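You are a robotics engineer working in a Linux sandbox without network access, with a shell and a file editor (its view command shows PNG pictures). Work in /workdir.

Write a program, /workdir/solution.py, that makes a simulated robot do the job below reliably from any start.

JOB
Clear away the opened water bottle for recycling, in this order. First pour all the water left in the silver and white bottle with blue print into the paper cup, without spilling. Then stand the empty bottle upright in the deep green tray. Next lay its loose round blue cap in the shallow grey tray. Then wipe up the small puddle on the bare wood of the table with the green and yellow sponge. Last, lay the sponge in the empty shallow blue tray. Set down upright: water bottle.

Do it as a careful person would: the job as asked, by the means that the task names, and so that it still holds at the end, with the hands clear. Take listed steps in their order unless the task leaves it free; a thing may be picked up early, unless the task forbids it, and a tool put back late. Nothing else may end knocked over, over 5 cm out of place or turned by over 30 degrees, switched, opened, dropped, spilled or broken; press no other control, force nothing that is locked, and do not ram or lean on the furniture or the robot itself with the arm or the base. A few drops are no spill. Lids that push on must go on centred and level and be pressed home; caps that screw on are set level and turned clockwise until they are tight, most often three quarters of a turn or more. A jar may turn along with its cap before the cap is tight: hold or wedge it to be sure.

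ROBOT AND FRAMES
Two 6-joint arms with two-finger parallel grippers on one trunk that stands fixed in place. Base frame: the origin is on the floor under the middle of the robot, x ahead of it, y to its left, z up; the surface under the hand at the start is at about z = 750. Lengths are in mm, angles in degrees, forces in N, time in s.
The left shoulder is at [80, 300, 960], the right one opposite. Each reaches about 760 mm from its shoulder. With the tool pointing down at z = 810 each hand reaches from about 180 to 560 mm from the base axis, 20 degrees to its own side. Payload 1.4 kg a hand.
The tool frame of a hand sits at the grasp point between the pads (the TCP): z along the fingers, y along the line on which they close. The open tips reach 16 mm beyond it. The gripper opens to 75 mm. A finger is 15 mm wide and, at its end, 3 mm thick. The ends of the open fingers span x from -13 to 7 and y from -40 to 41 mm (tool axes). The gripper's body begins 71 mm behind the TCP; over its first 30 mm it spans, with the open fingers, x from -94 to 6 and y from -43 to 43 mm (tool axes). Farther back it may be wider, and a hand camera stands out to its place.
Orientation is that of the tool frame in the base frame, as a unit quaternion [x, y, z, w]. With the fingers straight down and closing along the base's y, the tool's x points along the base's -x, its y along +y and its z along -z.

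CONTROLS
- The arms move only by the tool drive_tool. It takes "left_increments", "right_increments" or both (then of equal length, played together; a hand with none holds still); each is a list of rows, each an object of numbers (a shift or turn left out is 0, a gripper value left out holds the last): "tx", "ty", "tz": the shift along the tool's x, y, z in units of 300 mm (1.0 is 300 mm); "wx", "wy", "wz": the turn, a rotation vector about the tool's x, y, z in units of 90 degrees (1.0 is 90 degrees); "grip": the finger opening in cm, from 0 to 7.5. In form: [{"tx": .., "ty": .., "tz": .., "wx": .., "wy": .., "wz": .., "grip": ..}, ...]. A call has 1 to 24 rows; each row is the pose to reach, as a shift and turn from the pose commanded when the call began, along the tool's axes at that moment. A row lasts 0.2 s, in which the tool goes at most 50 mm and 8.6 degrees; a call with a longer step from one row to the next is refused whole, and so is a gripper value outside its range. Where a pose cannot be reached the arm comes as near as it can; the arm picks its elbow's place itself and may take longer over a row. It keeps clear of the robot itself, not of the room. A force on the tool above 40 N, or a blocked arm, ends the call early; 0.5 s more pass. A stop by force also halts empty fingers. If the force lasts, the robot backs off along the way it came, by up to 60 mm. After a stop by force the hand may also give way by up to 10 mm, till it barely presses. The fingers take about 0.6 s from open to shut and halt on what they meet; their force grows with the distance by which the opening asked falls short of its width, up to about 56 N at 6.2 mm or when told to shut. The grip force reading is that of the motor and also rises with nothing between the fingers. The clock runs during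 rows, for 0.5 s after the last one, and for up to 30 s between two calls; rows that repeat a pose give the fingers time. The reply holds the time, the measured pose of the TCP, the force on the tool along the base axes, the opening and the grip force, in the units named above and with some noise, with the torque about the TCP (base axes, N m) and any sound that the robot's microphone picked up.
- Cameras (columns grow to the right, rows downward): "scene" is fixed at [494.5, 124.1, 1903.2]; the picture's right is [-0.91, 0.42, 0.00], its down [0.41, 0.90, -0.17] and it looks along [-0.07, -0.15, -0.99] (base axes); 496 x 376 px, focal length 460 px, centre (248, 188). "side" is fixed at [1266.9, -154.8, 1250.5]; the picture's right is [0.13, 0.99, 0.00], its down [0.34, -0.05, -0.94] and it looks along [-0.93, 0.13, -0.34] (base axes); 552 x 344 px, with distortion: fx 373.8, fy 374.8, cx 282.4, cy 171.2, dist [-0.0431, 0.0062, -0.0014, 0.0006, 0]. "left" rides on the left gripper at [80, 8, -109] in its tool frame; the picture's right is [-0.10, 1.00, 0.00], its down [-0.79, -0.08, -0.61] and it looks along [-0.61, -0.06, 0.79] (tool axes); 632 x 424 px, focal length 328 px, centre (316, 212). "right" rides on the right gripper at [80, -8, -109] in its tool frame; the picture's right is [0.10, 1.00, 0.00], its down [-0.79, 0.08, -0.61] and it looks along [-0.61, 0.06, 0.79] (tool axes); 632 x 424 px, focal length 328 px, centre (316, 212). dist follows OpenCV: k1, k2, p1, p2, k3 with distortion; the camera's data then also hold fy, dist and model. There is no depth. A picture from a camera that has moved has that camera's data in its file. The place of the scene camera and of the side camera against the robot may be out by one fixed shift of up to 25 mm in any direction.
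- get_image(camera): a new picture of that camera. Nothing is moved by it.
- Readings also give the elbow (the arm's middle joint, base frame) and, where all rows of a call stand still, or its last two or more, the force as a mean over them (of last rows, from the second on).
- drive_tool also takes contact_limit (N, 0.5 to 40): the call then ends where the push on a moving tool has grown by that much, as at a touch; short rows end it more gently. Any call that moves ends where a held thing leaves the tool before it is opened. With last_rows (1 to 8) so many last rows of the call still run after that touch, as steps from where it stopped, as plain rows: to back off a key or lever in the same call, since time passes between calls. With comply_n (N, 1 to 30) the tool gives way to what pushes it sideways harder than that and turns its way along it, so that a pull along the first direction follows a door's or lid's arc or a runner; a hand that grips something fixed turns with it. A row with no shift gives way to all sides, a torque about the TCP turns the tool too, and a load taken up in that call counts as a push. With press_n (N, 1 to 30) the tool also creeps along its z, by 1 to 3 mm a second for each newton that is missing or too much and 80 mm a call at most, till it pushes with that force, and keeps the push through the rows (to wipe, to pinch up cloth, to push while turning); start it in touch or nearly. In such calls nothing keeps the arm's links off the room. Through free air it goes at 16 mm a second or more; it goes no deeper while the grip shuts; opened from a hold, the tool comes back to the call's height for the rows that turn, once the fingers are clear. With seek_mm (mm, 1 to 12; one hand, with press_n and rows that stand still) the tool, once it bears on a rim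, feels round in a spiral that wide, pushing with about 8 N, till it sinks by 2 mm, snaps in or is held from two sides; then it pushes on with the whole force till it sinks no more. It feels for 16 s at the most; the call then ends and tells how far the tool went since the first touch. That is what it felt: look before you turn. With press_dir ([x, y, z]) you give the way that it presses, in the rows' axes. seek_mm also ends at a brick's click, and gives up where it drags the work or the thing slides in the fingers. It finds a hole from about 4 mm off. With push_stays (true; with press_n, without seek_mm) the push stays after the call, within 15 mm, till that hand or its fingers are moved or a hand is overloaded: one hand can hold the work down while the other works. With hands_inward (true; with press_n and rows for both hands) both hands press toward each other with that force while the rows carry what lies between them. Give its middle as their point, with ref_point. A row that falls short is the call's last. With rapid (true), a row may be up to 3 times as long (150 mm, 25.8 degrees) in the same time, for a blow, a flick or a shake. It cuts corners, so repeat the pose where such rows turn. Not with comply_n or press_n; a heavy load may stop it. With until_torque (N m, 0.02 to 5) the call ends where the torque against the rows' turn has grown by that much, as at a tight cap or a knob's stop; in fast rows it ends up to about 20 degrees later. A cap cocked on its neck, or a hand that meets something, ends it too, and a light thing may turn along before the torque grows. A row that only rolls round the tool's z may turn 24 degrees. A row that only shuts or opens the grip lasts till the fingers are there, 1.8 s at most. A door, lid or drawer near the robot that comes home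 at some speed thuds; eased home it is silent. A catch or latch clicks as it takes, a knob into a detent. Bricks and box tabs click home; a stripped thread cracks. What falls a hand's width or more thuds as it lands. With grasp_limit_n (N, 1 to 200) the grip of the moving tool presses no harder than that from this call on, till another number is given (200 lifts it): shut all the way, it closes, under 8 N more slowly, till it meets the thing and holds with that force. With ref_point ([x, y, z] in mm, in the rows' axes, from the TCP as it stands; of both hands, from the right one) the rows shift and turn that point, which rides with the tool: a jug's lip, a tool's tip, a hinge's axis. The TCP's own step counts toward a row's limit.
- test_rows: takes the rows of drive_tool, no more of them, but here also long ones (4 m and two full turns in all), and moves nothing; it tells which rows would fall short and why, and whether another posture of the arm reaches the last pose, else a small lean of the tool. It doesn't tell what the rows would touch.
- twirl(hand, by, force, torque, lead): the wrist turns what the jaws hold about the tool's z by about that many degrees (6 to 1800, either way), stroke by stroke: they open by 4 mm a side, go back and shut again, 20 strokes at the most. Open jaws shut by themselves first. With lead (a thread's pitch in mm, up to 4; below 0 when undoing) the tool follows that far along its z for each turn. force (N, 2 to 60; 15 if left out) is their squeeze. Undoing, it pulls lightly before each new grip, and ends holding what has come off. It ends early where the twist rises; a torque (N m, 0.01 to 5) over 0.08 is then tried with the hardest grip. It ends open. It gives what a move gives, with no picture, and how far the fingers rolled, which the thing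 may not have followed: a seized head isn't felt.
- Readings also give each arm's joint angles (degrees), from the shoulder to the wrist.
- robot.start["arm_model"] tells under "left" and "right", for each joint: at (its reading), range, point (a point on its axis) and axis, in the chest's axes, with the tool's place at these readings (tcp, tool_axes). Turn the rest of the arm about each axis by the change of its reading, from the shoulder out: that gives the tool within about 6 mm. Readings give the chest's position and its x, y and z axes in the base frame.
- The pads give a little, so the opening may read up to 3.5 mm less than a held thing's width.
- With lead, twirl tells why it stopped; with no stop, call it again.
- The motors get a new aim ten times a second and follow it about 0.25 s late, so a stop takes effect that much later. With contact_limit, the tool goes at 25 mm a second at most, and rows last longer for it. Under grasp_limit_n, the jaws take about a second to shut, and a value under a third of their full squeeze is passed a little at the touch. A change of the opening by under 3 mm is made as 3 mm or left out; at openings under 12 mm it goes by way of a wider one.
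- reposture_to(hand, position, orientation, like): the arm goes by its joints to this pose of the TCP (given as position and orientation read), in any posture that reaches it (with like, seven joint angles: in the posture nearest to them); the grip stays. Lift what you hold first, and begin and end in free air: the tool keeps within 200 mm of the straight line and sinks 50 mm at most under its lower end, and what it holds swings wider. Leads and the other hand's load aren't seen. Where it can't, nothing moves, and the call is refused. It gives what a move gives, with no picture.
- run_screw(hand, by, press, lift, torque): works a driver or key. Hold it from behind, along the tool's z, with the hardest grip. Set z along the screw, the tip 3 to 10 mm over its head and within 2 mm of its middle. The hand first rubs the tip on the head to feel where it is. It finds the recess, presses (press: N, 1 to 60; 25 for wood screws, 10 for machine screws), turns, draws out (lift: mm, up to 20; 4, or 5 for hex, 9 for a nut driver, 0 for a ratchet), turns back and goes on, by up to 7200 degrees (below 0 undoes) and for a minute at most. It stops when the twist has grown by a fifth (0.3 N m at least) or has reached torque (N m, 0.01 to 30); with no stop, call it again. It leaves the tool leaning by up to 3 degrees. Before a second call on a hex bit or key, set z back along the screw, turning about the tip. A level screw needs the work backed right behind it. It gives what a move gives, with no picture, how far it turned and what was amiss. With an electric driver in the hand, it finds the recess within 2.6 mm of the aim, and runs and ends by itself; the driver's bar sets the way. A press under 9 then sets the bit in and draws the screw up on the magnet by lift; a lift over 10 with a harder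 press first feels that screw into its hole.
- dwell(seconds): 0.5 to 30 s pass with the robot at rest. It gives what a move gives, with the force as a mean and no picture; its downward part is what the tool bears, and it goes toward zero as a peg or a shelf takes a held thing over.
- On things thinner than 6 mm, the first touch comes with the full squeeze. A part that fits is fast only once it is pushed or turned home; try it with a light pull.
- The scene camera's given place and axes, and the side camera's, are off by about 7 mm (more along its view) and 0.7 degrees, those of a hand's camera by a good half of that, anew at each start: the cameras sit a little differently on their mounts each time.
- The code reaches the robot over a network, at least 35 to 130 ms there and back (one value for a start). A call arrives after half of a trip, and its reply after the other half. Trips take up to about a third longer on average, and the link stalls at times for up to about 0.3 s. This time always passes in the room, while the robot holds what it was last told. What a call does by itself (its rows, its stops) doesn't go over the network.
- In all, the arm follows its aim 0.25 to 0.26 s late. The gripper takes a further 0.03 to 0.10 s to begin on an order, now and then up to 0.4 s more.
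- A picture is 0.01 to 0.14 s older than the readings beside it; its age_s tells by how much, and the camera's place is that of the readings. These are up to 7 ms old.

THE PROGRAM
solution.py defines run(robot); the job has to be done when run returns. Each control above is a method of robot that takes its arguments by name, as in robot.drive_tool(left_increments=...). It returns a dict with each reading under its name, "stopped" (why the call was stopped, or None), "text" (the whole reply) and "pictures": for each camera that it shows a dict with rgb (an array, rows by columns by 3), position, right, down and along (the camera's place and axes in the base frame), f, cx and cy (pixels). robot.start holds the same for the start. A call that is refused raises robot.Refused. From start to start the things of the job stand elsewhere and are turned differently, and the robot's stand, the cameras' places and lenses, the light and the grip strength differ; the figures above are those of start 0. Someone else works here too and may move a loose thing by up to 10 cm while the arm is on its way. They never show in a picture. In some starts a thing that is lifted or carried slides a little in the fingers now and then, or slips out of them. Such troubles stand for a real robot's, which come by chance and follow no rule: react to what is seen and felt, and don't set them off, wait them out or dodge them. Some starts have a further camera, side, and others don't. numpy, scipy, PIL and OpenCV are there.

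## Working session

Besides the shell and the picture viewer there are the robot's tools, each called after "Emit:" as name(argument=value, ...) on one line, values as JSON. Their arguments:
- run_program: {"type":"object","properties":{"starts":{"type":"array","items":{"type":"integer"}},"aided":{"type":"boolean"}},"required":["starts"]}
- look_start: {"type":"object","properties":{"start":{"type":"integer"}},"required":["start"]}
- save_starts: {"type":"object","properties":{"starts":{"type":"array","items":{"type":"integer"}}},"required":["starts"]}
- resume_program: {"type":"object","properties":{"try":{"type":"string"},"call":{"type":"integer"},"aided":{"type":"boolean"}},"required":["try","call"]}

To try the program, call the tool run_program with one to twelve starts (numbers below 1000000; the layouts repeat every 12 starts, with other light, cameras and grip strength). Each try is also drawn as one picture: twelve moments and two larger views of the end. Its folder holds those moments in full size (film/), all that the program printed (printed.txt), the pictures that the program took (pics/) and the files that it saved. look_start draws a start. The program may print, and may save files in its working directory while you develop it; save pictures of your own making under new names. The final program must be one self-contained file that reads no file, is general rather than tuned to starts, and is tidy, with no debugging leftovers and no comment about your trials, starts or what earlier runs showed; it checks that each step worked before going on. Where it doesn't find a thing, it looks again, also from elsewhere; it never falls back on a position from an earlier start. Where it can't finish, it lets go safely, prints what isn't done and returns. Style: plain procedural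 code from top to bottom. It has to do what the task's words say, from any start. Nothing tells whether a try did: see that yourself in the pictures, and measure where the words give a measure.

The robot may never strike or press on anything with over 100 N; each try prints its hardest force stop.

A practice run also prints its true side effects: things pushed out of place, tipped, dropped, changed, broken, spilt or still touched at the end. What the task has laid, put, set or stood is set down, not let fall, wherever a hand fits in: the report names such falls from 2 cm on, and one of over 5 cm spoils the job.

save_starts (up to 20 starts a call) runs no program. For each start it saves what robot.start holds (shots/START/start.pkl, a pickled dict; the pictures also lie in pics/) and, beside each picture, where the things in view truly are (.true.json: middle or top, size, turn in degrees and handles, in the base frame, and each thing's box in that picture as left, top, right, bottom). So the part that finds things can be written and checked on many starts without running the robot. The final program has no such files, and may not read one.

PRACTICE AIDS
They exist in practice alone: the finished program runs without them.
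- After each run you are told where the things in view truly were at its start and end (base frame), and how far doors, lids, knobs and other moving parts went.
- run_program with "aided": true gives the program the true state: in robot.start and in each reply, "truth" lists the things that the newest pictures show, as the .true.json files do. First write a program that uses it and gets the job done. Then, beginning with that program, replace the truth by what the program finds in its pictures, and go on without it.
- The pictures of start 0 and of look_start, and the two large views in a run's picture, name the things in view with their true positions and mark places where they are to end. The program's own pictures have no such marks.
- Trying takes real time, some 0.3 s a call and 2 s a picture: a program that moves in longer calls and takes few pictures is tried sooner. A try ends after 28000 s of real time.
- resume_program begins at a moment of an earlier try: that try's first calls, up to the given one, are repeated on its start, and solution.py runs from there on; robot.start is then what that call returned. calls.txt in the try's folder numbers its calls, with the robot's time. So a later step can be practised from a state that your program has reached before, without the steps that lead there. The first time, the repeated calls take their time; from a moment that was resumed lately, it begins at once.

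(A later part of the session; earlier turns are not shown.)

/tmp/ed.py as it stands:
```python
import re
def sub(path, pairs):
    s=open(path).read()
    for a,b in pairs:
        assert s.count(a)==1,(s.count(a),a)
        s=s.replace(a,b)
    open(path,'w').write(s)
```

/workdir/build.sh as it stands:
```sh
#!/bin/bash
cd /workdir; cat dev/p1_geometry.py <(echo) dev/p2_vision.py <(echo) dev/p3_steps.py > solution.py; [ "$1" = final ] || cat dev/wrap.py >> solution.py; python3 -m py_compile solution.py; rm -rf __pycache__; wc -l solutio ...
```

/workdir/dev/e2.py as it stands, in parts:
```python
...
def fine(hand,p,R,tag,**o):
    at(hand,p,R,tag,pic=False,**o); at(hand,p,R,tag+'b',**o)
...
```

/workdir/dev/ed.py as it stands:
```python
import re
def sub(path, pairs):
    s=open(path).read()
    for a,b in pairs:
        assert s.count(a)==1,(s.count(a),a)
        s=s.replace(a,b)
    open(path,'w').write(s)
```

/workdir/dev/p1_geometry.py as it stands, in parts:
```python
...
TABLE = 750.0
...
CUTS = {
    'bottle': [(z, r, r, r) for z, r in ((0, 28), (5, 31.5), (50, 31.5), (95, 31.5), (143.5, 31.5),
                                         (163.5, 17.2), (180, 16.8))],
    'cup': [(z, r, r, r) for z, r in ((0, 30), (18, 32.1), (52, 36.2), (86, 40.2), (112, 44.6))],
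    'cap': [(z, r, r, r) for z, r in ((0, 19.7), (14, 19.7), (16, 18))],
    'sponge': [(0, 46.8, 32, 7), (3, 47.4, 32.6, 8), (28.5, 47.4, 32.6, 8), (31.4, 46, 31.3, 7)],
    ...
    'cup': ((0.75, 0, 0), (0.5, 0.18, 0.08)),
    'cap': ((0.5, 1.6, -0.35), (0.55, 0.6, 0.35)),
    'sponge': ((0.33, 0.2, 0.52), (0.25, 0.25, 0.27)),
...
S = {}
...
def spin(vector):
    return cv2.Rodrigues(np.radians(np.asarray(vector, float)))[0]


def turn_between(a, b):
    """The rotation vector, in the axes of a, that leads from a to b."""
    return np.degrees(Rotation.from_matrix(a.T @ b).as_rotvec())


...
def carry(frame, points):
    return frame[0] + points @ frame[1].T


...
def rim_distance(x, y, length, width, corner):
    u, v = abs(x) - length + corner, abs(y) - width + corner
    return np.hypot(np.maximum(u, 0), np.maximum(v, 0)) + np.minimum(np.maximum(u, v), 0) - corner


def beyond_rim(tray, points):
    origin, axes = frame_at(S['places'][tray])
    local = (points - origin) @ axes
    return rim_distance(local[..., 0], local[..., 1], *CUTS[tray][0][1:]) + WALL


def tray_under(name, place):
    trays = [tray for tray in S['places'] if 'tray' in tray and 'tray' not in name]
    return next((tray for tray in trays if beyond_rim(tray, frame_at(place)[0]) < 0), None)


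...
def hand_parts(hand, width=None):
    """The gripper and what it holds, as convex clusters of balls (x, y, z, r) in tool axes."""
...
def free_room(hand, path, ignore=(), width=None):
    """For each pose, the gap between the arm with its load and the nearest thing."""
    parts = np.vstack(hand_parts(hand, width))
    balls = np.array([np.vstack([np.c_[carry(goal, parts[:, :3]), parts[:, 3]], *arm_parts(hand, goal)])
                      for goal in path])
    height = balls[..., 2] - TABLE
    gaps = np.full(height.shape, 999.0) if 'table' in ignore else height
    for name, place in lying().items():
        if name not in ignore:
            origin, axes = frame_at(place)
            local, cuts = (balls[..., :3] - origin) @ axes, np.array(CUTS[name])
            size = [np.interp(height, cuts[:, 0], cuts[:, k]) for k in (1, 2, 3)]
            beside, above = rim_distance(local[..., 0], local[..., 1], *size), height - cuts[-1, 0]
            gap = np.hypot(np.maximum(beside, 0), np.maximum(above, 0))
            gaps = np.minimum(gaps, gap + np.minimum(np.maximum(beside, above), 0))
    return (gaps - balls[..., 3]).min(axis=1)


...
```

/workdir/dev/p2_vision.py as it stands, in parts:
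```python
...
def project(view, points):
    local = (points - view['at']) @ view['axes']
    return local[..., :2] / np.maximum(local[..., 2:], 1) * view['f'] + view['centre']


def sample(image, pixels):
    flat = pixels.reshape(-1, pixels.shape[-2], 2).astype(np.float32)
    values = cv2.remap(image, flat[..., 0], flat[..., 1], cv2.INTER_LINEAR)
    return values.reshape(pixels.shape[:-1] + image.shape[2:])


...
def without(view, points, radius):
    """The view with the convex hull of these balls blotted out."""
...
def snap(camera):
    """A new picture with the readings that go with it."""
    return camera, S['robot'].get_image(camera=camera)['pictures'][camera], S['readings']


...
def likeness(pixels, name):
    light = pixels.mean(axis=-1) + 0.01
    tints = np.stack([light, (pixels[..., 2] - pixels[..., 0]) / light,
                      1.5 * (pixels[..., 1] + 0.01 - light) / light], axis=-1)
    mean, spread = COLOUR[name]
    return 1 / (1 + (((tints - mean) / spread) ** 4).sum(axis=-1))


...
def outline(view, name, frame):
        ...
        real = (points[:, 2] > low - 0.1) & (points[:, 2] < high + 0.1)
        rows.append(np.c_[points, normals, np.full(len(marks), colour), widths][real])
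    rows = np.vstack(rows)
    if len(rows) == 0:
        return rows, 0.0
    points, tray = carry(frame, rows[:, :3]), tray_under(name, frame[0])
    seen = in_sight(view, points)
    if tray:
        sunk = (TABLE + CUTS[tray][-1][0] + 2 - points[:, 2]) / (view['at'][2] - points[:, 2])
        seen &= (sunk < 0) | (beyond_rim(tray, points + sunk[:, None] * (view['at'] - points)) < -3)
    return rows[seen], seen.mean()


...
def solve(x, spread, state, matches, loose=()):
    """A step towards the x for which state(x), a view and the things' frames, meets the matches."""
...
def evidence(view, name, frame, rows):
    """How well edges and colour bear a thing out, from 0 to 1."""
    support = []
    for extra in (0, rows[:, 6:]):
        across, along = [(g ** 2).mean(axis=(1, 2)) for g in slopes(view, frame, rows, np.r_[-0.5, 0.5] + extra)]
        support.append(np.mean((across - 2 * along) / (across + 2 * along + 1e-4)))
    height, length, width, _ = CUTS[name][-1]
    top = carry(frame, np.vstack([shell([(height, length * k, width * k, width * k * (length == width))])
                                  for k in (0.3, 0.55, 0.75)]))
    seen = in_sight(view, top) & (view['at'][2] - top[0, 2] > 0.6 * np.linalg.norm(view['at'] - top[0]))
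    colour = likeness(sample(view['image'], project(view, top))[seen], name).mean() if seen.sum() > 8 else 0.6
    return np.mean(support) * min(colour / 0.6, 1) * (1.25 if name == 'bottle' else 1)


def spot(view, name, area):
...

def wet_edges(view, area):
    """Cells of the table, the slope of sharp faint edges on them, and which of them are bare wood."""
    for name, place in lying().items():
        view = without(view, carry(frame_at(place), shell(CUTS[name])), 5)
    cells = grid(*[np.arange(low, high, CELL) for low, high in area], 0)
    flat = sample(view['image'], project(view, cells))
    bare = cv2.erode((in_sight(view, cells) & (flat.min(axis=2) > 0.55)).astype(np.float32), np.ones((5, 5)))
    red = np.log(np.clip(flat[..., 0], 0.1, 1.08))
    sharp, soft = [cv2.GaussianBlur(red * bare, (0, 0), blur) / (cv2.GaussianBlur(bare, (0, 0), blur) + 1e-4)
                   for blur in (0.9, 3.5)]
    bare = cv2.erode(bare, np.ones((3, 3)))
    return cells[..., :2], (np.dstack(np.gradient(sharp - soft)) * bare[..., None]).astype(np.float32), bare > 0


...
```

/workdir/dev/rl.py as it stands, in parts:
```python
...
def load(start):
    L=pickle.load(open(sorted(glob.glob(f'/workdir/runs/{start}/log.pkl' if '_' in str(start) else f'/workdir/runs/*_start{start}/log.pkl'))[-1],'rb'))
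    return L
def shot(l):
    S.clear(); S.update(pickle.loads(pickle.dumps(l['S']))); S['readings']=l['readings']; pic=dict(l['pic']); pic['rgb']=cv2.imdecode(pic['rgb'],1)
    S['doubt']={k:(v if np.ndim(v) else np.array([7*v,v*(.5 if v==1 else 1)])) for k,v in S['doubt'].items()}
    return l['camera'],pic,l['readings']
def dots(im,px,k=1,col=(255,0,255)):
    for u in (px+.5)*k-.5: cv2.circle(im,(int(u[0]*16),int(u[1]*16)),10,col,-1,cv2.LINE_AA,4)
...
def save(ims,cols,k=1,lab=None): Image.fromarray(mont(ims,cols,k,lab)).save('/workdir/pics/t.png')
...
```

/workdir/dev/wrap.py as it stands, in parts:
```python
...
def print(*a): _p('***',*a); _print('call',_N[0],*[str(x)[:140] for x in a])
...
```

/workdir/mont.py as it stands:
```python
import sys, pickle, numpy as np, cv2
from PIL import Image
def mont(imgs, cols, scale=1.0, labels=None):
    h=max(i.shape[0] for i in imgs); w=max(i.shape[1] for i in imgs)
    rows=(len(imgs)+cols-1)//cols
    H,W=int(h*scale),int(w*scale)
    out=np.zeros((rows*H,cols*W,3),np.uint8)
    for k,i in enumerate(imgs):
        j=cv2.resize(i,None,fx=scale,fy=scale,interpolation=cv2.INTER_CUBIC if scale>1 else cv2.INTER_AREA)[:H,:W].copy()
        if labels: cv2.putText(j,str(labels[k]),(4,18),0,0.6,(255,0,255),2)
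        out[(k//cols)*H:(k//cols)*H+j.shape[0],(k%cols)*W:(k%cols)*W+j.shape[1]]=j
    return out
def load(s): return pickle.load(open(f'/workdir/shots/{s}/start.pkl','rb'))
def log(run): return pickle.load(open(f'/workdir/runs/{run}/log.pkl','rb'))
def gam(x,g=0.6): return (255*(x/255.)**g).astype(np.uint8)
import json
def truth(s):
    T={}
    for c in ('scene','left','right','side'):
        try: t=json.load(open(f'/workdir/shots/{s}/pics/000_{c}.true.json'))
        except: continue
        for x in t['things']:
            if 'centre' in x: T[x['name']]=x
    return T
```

View /workdir/pics/t.png

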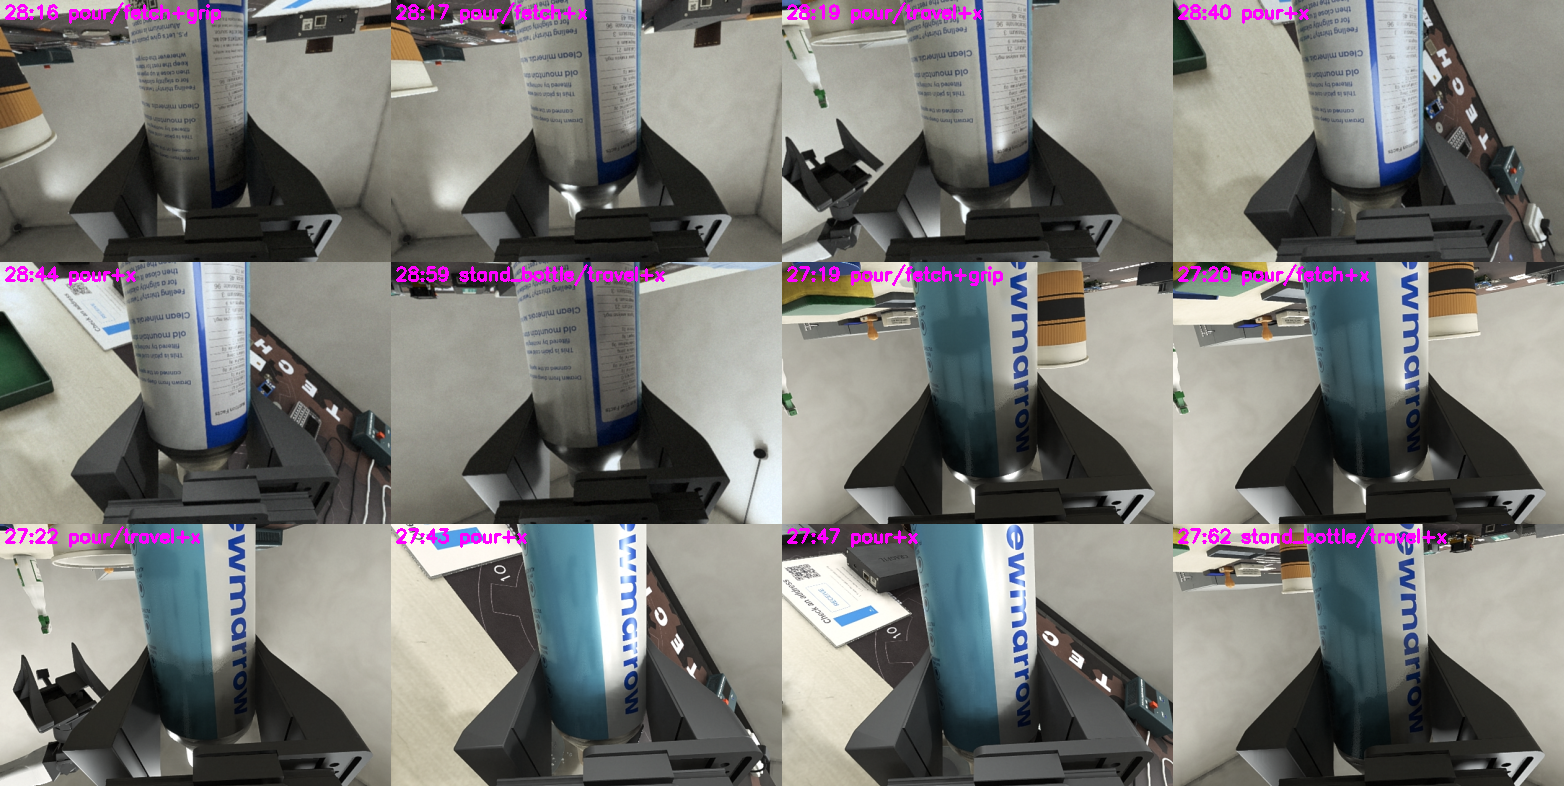

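```bash
cd /workdir && cat > /tmp/e.py <<'EOF'
from ed import sub
sub('dev/p1_geometry.py',[
("""def beyond_rim(tray, points):""","""def gap_to(name, points):
    \"\"\"How far points, given in a thing's own frame, lie outside it.\"\"\"
    cuts, height = np.array(CUTS[name]), points[..., 2]
    size = [np.interp(height, cuts[:, 0], cuts[:, k]) for k in (1, 2, 3)]
    beside, above = rim_distance(points[..., 0], points[..., 1], *size), np.maximum(height - cuts[-1, 0], -height)
    return np.hypot(np.maximum(beside, 0), np.maximum(above, 0)) + np.minimum(np.maximum(beside, above), 0)


def beyond_rim(tray, points):"""),
("""            local, cuts = (balls[..., :3] - origin) @ axes, np.array(CUTS[name])
            size = [np.interp(height, cuts[:, 0], cuts[:, k]) for k in (1, 2, 3)]
            beside, above = rim_distance(local[..., 0], local[..., 1], *size), height - cuts[-1, 0]
            gap = np.hypot(np.maximum(beside, 0), np.maximum(above, 0))
            gaps = np.minimum(gaps, gap + np.minimum(np.maximum(beside, above), 0))
""","""            gaps = np.minimum(gaps, gap_to(name, (balls[..., :3] - origin) @ axes))
"""),
("'cap': ((0.5, 1.6, -0.35), (0.55, 0.6, 0.35))","'cap': ((0.6, 1.35, -0.25), (0.65, 0.95, 0.45))"),
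])
sub('dev/p2_vision.py',[
("""        sunk = (TABLE + CUTS[tray][-1][0] + 2 - points[:, 2]) / (view['at'][2] - points[:, 2])
        seen &= (sunk < 0) | (beyond_rim(tray, points + sunk[:, None] * (view['at'] - points)) < -3)
""","""        sunk, sight = np.maximum(TABLE + CUTS[tray][-1][0] + 2 - points[:, 2:], 0), view['at'] - points
        seen &= (sunk[:, 0] == 0) | (beyond_rim(tray, points + sight * sunk / np.maximum(sight[:, 2:], 1)) < -3)
"""),
("""    colour = likeness(sample(view['image'], project(view, top))[seen], name).mean() if seen.sum() > 8 else 0.6
""","""    colour = likeness(sample(view['image'], project(view, top))[seen], name).mean() if seen.sum() > 8 else 0.6
    if name == 'bottle' and tray_under(name, frame[0]):
        colour = 0.6
"""),
("""def wet_edges(view, area):""",'''def load_view(hand):
    """The hand camera's view in tool axes, with the slopes of its picture at a coarse and a fine scale."""
    picture = snap(hand)[1]
    view = {'at': S['mount'][hand][0], 'axes': S['mount'][hand][1], 'f': picture['f'],
            'centre': np.array([picture['cx'], picture['cy']]) - 0.5,
            'clear': np.pad(np.ones(np.array(picture['rgb'].shape[:2]) - 12, np.float32), 6)}
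    for part in hand_parts(hand)[:-1]:
        view = without(view, part[:, :3], part[:, 3] + 3)
    light = np.log(picture['rgb'][..., ::2].astype(np.float32) + 12)
    for scale, blur in (('coarse', 3.0), ('fine', 1.3)):
        band = cv2.GaussianBlur(light, (0, 0), blur) - 0.8 * cv2.GaussianBlur(light, (0, 0), 3 * blur)
        slope = np.dstack(np.gradient(band * blur, axis=(0, 1))) * view['clear'][..., None]
        view[scale] = slope / np.sqrt((slope ** 2).sum(axis=2, keepdims=True) + 0.03 ** 2)
    return view


def note_load(hand):
    """Remember edges on the load, away from the pinch, with their places in its own frame."""
    view, depths = load_view(hand), np.arange(50, 220.0)
    pixels = np.argwhere(np.linalg.norm(view['coarse'][::4, ::4], axis=2) > 0.4)[:, ::-1] * 4
    rays = np.c_[(pixels - view['centre']) / view['f'], np.ones(len(pixels))] @ view['axes'].T
    points = carry(S['hold'][hand], view['at'] + rays[:, None] * depths[:, None])
    gaps = gap_to(S['held'][hand], points)
    points = points[np.arange(len(points)), np.argmin(np.maximum(gaps, 0) + depths / 1000, axis=1)]
    keep = (gaps.min(axis=1) < 2.5) & (points[:, 0] < (-24 if S['held'][hand] == 'sponge' else 10))
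    S['marks'][hand] = {'points': points[keep], **{scale: sample(view[scale], pixels[keep]) for scale in ('coarse', 'fine')}}


def follow_load(hand):
    """Find how the load sits in the fingers now; returns how well its edges were found again, up to 1."""
    view, marks, best = load_view(hand), S['marks'][hand], np.zeros(6)
    position, axes = S['hold'][hand]
    local = (marks['points'] - position) @ axes
    for scale, steps, counts, sparse in (('coarse', (1.8, 0, 1.8, 0, 4, 0), (17, 0, 12, 0, 5, 0), 3),
                                         ('coarse', (0.9, 1.2, 1.2, 2, 2, 2), (2, 1, 2, 1, 2, 2), 3),
                                         ('fine', (0.4, 0.5, 0.7, 1, 1, 1), (2, 1, 2, 1, 1, 1), 1)):
        tries = best + np.mgrid[tuple(slice(-n, n + 1) for n in counts)].reshape(6, -1).T * steps
        turns = Rotation.from_rotvec(np.radians(tries[:, 3:])).as_matrix()
        then = marks[scale][::sparse]
        now = sample(view[scale], project(view, local[::sparse] @ turns.transpose(0, 2, 1) + tries[:, None, :3]))
        score = np.einsum('tpk,pk->t', now, then) / (then ** 2).sum()
        best = tries[score.argmax()]
        if counts[0] > 2: first = score.max()
    axes = axes @ spin(best[3:]).T
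    S['hold'][hand] = position - axes @ best[:3], axes
    return first, score.max(), best


def wet_edges(view, area):'''),
])
EOF
./py /tmp/e.py; cat > dev/tload.py <<'EOF'
from rl import *
import rl,os,time
G=rl.__dict__; ims=[];lab=[]
for d in sys.argv[2:]:
    L=load(os.path.basename(d)); hand='left' if sys.argv[1]=='bottle' else 'right'; M=None; out=[]
    for i,l in enumerate(L):
        if l['camera']!=hand: continue
        sh=shot(l); G['snap']=lambda c:sh; S['marks']={}
        if '+grip' in l['who'] and not l['S']['held'][hand]:
            nxt=[k for k in L[i+1:] if k['S']['held'][hand]]
            if not nxt or nxt[0]['S']['held'][hand]!=sys.argv[1]: continue
            S['held'][hand]=sys.argv[1]; H0=H=S['hold'][hand]=nxt[0]['S']['hold'][hand]; note_load(hand); M=S['marks']; print(d[-2:],'ref',i,len(M[hand]['points']))
            v=load_view(hand); im=sh[1]['rgb'].copy(); dots(im,project(v,(M[hand]['points']-H[0])@H[1])); ims.append(im); lab.append(d[-2:])
        elif M and S['held'][hand]==sys.argv[1]:
            S['marks']=M; S['hold'][hand]=H; t=time.time(); r=follow_load(hand); H=S['hold'][hand]
            out.append(f"{i}:{r[0]:.2f}/{r[1]:.2f}{(H[0]-H0[0]).round().astype(int).tolist()}{turn_between(H0[1],H[1]).round().astype(int).tolist()}".replace(' ',''))
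    print(' '.join(out[:2]+out[2::3][:12]), round(time.time()-t,1) if out else '')
save(ims,3,.6,lab)
EOF
rm -f pics/t.png; ./py dev/tload.py bottle runs/007*; cp pics/t.png pics/a.png; ./py dev/tload.py sponge runs/007*; ./py -c "
from PIL import Image
a=Image.open('pics/a.png');b=Image.open('pics/t.png');c=Image.new('RGB',(a.width,a.height+b.height));c.paste(a,(0,0));c.paste(b,(0,a.height));c.save('pics/t.png')"
```

```text
25 ref 18 2826
19:0.88/0.88[0,0,0][0,0,0] 21:0.83/0.84[0,0,0][0,0,0] 23:0.80/0.82[0,0,0][0,0,0] 32:0.77/0.80[0,0,0][0,0,0] 38:0.77/0.80[0,0,0][0,0,0] 44:0.74/0.76[0,0,0][0,0,0] 50:0.67/0.68[1,0,-1][1,-3,0] 56:0.73/0.69[1,0,-1][1,-3,0] 63:0.70/0.67[2,0,-3][2,-2,0] 2.0
26 ref 18 2831
19:0.87/0.83[0,0,0][0,0,0] 21:0.78/0.76[0,0,0][0,0,0] 23:0.74/0.73[0,0,0][0,0,0] 32:0.66/0.68[0,0,0][0,0,0] 38:0.70/0.72[0,0,0][0,0,0] 44:0.62/0.65[0,0,0][0,0,0] 50:0.70/0.72[0,0,0][0,0,0] 56:0.74/0.74[0,0,0][0,0,0] 63:0.72/0.75[0,0,0][0,0,0] 1.8
27 ref 19 2839
20:0.82/0.77[0,0,0][0,0,0] 22:0.68/0.68[0,0,0][0,0,0] 24:0.67/0.66[0,0,0][0,0,0] 33:0.58/0.60[0,0,0][0,0,0] 39:0.54/0.52[0,0,0][0,0,0] 45:0.44/0.44[0,-1,-4][1,3,1] 51:0.48/0.47[0,0,-9][0,6,0] 57:0.55/0.53[0,0,-8][0,5,0] 64:0.49/0.47[1,0,-12][0,10,0] 1.7
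28 ref 16 3004
17:0.27/0.22[6,-1,0][3,1,2] 19:0.35/0.22[9,-1,0][3,2,2] 21:0.32/0.27[9,-2,23][4,1,2] 30:0.35/0.23[11,0,-2][2,3,1] 36:0.35/0.23[9,0,0][2,1,1] 42:0.29/0.17[-4,1,6][3,-11,1] 48:0.33/0.20[8,1,-7][1,-2,0] 54:0.34/0.25[12,1,-2][1,3,0] 61:0.36/0.30[9,-2,23][4,4,2] 2.4
29 ref 18 2815
19:0.81/0.74[0,0,0][0,0,0] 21:0.71/0.67[0,0,0][0,0,0] 23:0.63/0.59[0,0,0][0,0,0] 32:0.56/0.54[0,0,0][0,0,0] 38:0.54/0.48[1,0,0][0,1,0] 44:0.42/0.45[0,0,0][0,1,0] 50:0.54/0.50[0,0,0][0,0,0] 56:0.61/0.57[0,0,0][0,0,0] 63:0.71/0.62[0,0,0][0,0,0] 1.7
32 ref 17 2607
18:0.83/0.76[0,0,0][0,0,0] 20:0.78/0.75[0,0,0][0,0,0] 22:0.36/0.58[2,1,1][2,2,1] 31:0.64/0.61[2,0,2][3,1,1] 37:0.62/0.59[2,0,2][3,1,1] 43:0.63/0.60[2,0,1][3,2,1] 49:0.61/0.59[2,0,2][3,1,1] 55:0.71/0.65[2,0,1][3,2,1] 62:0.69/0.61[2,0,2][3,1,1] 1.5
25 ref 89 1207
90:0.74/0.53[-1,0,2][1,3,0] 92:0.70/0.47[0,0,1][-1,4,0] 93:0.71/0.49[-1,0,3][0,3,1] 96:0.47/0.38[-6,-1,-10][2,-4,-1] 99:0.47/0.37[-5,0,-12][1,-2,-1] 102:0.50/0.37[-5,0,-11][0,-3,-1] 105:0.71/0.48[-1,-1,2][1,4,1] 109:0.62/0.51[-3,-2,6][2,-1,2] 112:0.69/0.53[-2,-1,5][0,-1,1] 0.7
26 ref 94 1329
95:0.73/0.49[-2,0,3][-1,3,0] 97:0.65/0.42[-5,-1,8][0,-4,0] 98:0.66/0.46[-4,-1,7][1,-3,1] 101:0.78/0.50[-2,0,2][0,3,0] 104:0.44/0.32[-6,0,-11][0,-3,2] 107:0.46/0.33[-6,1,-11][-1,-3,1] 110:0.68/0.43[-2,0,4][-1,1,0] 113:0.77/0.44[-2,-1,1][1,4,1] 117:0.70/0.44[-3,-1,4][2,0,1] 121:0.67/0.46[-3,0,5][0,0,0] 124:0.78/0.44[-3,0,2][0,4,0] 128:0.68/0.45[-3,0,5][-1,0,0] 131:0.77/0.45[-3,0,3][-1,3,0] 0.8
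27 ref 91 1663
92:0.73/0.53[-1,0,4][0,1,0] 94:0.53/0.41[-2,0,5][-1,1,-1] 95:0.58/0.40[-3,-1,6][0,0,0] 98:0.76/0.47[-1,-1,4][1,2,0] 101:0.46/0.30[-7,-2,-9][1,-5,-1] 104:0.49/0.31[-5,0,-12][0,-2,0] 107:0.68/0.39[0,2,2][-3,3,-2] 110:0.73/0.47[-1,1,3][-2,2,-1] 114:0.63/0.40[-1,1,3][-3,1,-2] 117:0.73/0.48[-2,1,3][-2,2,-1] 120:0.41/0.44[-5,-1,-6][-1,-1,3] 123:0.33/0.37[-5,0,-10][-3,1,4] 126:0.34/0.38[-6,-1,-8][-3,-1,5] 129:0.68/0.43[-2,0,4][-1,1,0] 0.9
28 ref 86 1420
87:0.74/0.52[-2,0,3][-1,2,0] 89:0.65/0.39[0,0,1][0,3,0] 90:0.64/0.43[-2,0,3][0,2,0] 93:0.75/0.45[-2,-1,3][2,3,1] 96:0.49/0.34[-5,0,-10][1,-2,0] 99:0.47/0.33[-4,1,-12][-1,0,0] 102:0.46/0.31[-5,0,-12][-1,0,1] 105:0.71/0.41[-3,-1,5][1,0,1] 108:0.74/0.42[-2,0,3][0,2,0] 112:0.57/0.34[-3,0,7][0,-4,0] 115:0.63/0.38[-3,0,6][0,-3,0] 0.8
 
 
```

View /workdir/pics/t.png

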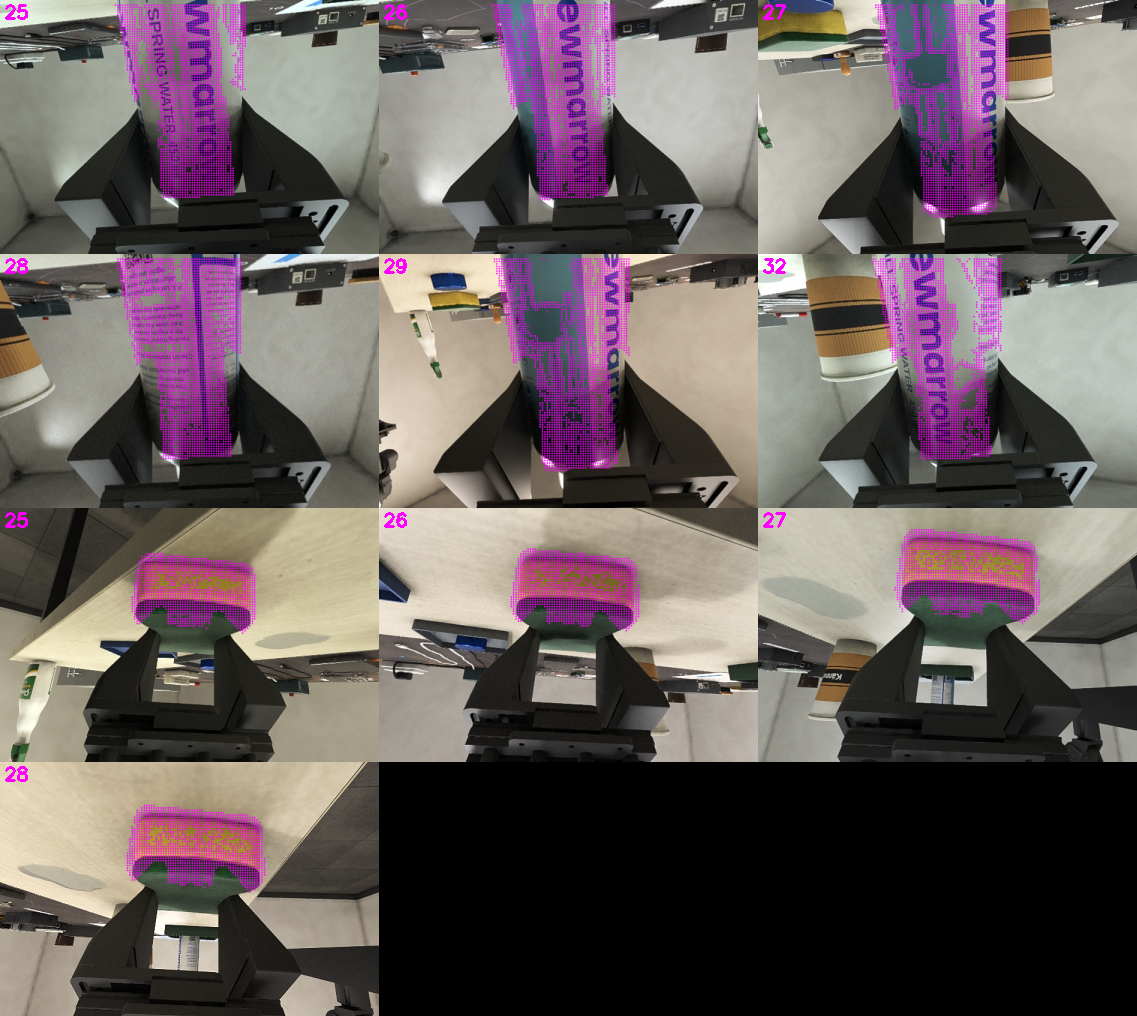

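```bash
cd /workdir && cat > /tmp/t.py <<'EOF'
from rl import *
import rl,os,time
G=rl.__dict__; print(cv2.__version__)
sift=cv2.SIFT_create(contrastThreshold=0.01)
def feats(hand,rgb):
    v=load_view(hand); g=cv2.createCLAHE(3,(8,8)).apply(np.ascontiguousarray(rgb[...,0]))
    k,d=sift.detectAndCompute(g,v['clear'].astype(np.uint8)); return v,np.array([p.pt for p in k]),d
for s in (25,26,27,28,29,32):
    L=load(s); hand='left'; M=None; out=[]
    for i,l in enumerate(L):
        if l['camera']!=hand: continue
        sh=shot(l); G['snap']=lambda c:sh
        if '+grip' in l['who']:
            nxt=[k for k in L[i+1:] if k['S']['held'][hand]]
            S['held'][hand]='bottle'; H0=S['hold'][hand]=nxt[0]['S']['hold'][hand]
            view,pixels,desc=feats(hand,sh[1]['rgb']); depths=np.arange(50,220.,.5)
            rays = np.c_[(pixels - view['centre']) / view['f'], np.ones(len(pixels))] @ view['axes'].T
            points = carry(S['hold'][hand], view['at'] + rays[:, None] * depths[:, None]); gaps = gap_to('bottle', points)
            points = points[np.arange(len(points)), np.argmin(np.maximum(gaps, 0) + depths / 1000, axis=1)]; keep=gaps.min(axis=1)<-3
            M=(points[keep]-H0[0])@H0[1],desc[keep]; print(s,keep.sum())
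        elif M and S['held'][hand]=='bottle':
            view,pixels,desc=feats(hand,sh[1]['rgb'])
            pairs=[(a.queryIdx,a.trainIdx) for a,b in cv2.BFMatcher().knnMatch(M[1],desc,k=2) if a.distance<.8*b.distance]
            a,b=np.array(pairs).T; P=M[0][a]; U=pixels[b]
            ms=[(P,np.tile(n,(len(P),1)),U@n,np.full(len(P),.3),4) for n in np.eye(2)]
            st=lambda x:(view,[(x[:3],spin(x[3:]))]*2); x=np.zeros(6)
            for _ in range(4): x=solve(x,[10,2,10,3,8,3],st,ms)
            inl=np.linalg.norm(project(view,carry(st(x)[1][0],P))-U,axis=1)<3
            ax=H0[1]@spin(x[3:]).T; pos=H0[0]-ax@x[:3]
            out.append(f"{i}:{inl.sum()}/{len(a)}{(pos-H0[0]).round().astype(int).tolist()}{turn_between(H0[1],ax).round().astype(int).tolist()}".replace(' ',''))
    print(' '.join(out[:2]+out[2::3][:12]))
EOF
./py /tmp/t.py
```

```text
4.12.0
25 482
19:164/194[0,0,0][0,0,0] 21:114/146[0,0,0][0,0,0] 23:113/140[0,0,0][0,0,0] 32:107/140[0,0,0][0,0,0] 38:110/139[0,0,0][0,0,0] 44:108/144[0,0,0][0,0,0] 50:78/114[1,0,-1][1,-3,0] 56:89/131[1,0,-1][1,-3,0] 63:95/138[2,0,-3][2,-1,0]
26 383
19:68/100[0,0,0][0,0,0] 21:39/64[0,0,0][0,0,0] 23:33/55[0,0,0][0,0,0] 32:38/58[0,0,0][0,0,0] 38:41/59[0,0,0][0,0,0] 44:30/60[-1,0,-1][0,1,0] 50:43/73[0,0,0][0,0,0] 56:31/51[0,-1,0][1,0,0] 63:49/73[0,0,0][0,0,0]
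27 359
20:58/85[0,0,0][0,0,0] 22:36/64[0,0,0][0,0,0] 24:29/51[0,0,0][0,0,0] 33:28/52[0,1,0][-1,0,0] 39:19/32[0,0,0][0,0,0] 45:11/26[0,0,-4][0,3,0] 51:16/38[0,0,-8][0,5,1] 57:24/47[1,0,-8][-1,4,0] 64:24/39[1,0,-11][0,9,0]
28 925
17:0/69[-4,3,14][2,29,1] 19:11/39[13,1,16][2,10,0] 21:1/60[-17,-1,16][0,27,2] 30:0/50[3,4,12][6,7,-4] 36:0/57[-6,3,12][3,11,-1] 42:1/65[-5,3,11][2,30,4] 48:1/49[-3,3,3][5,8,-1] 54:1/47[-8,0,18][0,14,5] 61:0/58[7,2,10][4,21,0]
29 433
19:61/100[0,0,0][0,0,0] 21:38/54[0,0,0][0,0,0] 23:31/46[0,0,0][0,0,0] 32:38/50[0,0,0][0,0,0] 38:19/43[0,0,0][0,0,0] 44:18/34[0,0,0][0,0,0] 50:16/28[0,0,0][0,1,0] 56:28/46[0,0,0][0,0,0] 63:12/46[-2,0,-2][0,4,-1]
32 572
18:125/156[0,0,0][0,0,0] 20:86/114[0,0,0][0,0,0] 22:49/84[2,0,2][3,1,1] 31:39/64[2,0,2][3,1,1] 37:38/64[2,0,2][3,1,1] 43:33/71[2,0,1][2,2,1] 49:38/76[2,1,2][2,1,1] 55:50/83[2,0,1][3,2,1] 62:47/75[2,0,1][2,2,1]
```

```bash
cd /workdir && cat > /tmp/e.py <<'EOF'
s=open('dev/p2_vision.py').read()
a=s.index("def load_view"); b=s.index("def wet_edges")
s=s[:a]+'''def load_view(hand):
    """The hand camera's view in tool axes, with the slopes of its picture from coarse to fine."""
    picture = snap(hand)[1]
    view = {'at': S['mount'][hand][0], 'axes': S['mount'][hand][1], 'f': picture['f'], 'slopes': [],
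            'centre': np.array([picture['cx'], picture['cy']]) - 0.5,
            'clear': np.pad(np.ones(np.array(picture['rgb'].shape[:2]) - 12, np.float32), 6)}
    for part in hand_parts(hand)[:-1]:
        view = without(view, part[:, :3], part[:, 3] + 3)
    light = np.log(picture['rgb'][..., ::2].astype(np.float32) + 12)
    for blur in (4.0, 2.5, 1.5):
        band = cv2.GaussianBlur(light, (0, 0), blur) - cv2.GaussianBlur(light, (0, 0), 2 * blur)
        slope = np.dstack(np.gradient(band * blur, axis=(0, 1))) * view['clear'][..., None] * WT
        view['slopes'].append((slope / np.sqrt((slope ** 2).sum(axis=2, keepdims=True) + EPS ** 2)).astype(np.float32))
    return view
WT=np.array([2,2,1,1]); EPS=0.03

def note_load(hand):
    """Remember edges on the load, away from the pinch, with their places in its own frame."""
    view, depths = load_view(hand), np.arange(50, 220.0)
    pixels = np.argwhere(np.linalg.norm(view['slopes'][1][::5, ::5], axis=2) > 0.4)[:, ::-1] * 5
    rays = np.c_[(pixels - view['centre']) / view['f'], np.ones(len(pixels))] @ view['axes'].T
    points = carry(S['hold'][hand], view['at'] + rays[:, None] * depths[:, None])
    gaps = gap_to(S['held'][hand], points)
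    points = points[np.arange(len(points)), np.argmin(np.maximum(gaps, 0) + depths / 1000, axis=1)]
    keep = (gaps.min(axis=1) < 2.5) & (points[:, 0] < (-24 if S['held'][hand] == 'sponge' else 10))
    S['marks'][hand] = points[keep], [sample(slope, pixels[keep]) for slope in view['slopes']], S['hold'][hand]


def follow_load(hand):
    """Find how the load sits in the fingers now; returns how well its edges were found again, up to 1."""
    view, (points, marks, (position, axes)) = load_view(hand), S['marks'][hand]
    local, random = (points - position) @ axes, np.random.default_rng(0)
    tries = np.mgrid[-36:37:2, 0:1, -12:25:2, 0:1, -18:19:3, 0:1].reshape(6, -1).T.astype(float)
    for level, scatter in ((0, 1.5), (0, 1), (1, 0.8), (1, 0.6), (1, 0.5), (2, 0.4), (2, 0.3), (2, 0)):
        every = 2 - level // 2
        turns = Rotation.from_rotvec(np.radians(tries[:, 3:])).as_matrix()
        pixels = project(view, local[::every] @ turns.transpose(0, 2, 1) + tries[:, None, :3])
        now, then = sample(view['slopes'][level], pixels), marks[level][::every]
        score = np.einsum('tpk,pk->t', now, then) / np.sqrt((then ** 2).sum() * ((now ** 2).sum(axis=(1, 2)) + 9))
        order = np.argsort(((tries / GIVE[S['held'][hand]]) ** 2).sum(axis=1) * 0.01 - score)
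        elite = tries[order[:int(60 * scatter) + 1]]
        tries = np.vstack([elite, random.choice(elite, 1500) + random.normal(size=(1500, 6)) * scatter * [1, 1, 1, 1.5, 1.5, 1.5]])
    axes = axes @ spin(elite[0, 3:]).T
    S['hold'][hand] = position - axes @ elite[0, :3], axes
    return 0, score[order[0]]
GIVE={'bottle':np.array([25,4,15,8,12,8]),'sponge':np.array([5,2,5,5,15,5])}

'''+s[b:]
open('dev/p2_vision.py','w').write(s)
EOF
./py /tmp/e.py; sed -i "s/len(M\[hand\]\['points'\])/len(M[hand][0])/; s/M\[hand\]\['points'\]/M[hand][0]/; s/{r\[0\]:.2f}\///" dev/tload.py; ./py dev/tload.py bottle runs/007*{27,28,29}; ./py dev/tload.py sponge runs/007*{25,26}
```

```text
27 ref 19 1573
20:0.76[0,0,0][0,0,0] 22:0.72[0,0,0][0,0,0] 24:0.69[0,0,0][0,0,0] 33:0.67[0,0,0][0,0,0] 39:0.58[0,0,0][0,0,0] 45:0.59[0,0,-4][1,2,1] 51:0.57[0,0,-8][1,5,1] 57:0.60[0,0,-9][1,6,1] 64:0.54[1,0,-11][0,9,1] 1.9
28 ref 16 1903
17:0.47[8,-1,23][3,1,1] 19:0.44[10,-1,23][3,2,1] 21:0.44[10,-1,22][3,2,1] 30:0.45[9,-1,23][3,1,1] 36:0.44[10,-1,23][3,2,1] 42:0.43[9,-1,23][3,1,1] 48:0.44[9,0,23][2,1,1] 54:0.44[10,-1,23][3,1,1] 61:0.43[10,-1,22][3,4,2] 2.3
29 ref 18 1587
19:0.71[0,0,0][0,0,0] 21:0.70[0,0,0][0,0,0] 23:0.62[0,0,0][0,0,0] 32:0.60[0,0,0][0,0,0] 38:0.56[0,0,0][0,0,0] 44:0.56[0,0,0][0,0,0] 50:0.56[0,0,0][0,0,0] 56:0.63[0,0,0][0,0,0] 63:0.64[0,0,0][0,0,0] 1.9
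25 ref 89 784
90:0.60[0,0,3][0,2,0] 92:0.56[-1,-1,4][1,1,1] 93:0.55[-1,0,4][0,1,1] 96:0.39[-4,0,-11][1,-3,-1] 99:0.41[-4,0,-13][2,0,-1] 102:0.39[-5,0,-10][1,-4,0] 105:0.53[-1,-1,3][0,2,1] 109:0.49[-1,-1,4][1,0,1] 112:0.50[-1,-1,5][1,-1,2] 0.9
26 ref 94 852
95:0.58[-1,1,3][-1,2,-1] 97:0.46[-2,0,5][0,0,0] 98:0.46[-2,0,5][-1,0,0] 101:0.58[-1,0,2][-1,2,-1] 104:0.35[-5,0,-10][1,-4,0] 107:0.38[-8,1,-9][0,-6,1] 110:0.49[-3,0,4][0,1,0] 113:0.54[-2,0,2][-1,3,0] 117:0.50[-3,-1,4][1,1,0] 121:0.51[-3,0,4][0,1,0] 124:0.53[-2,0,3][0,2,0] 128:0.51[-2,0,4][0,1,0] 131:0.55[-2,0,3][0,2,0] 1.0
```

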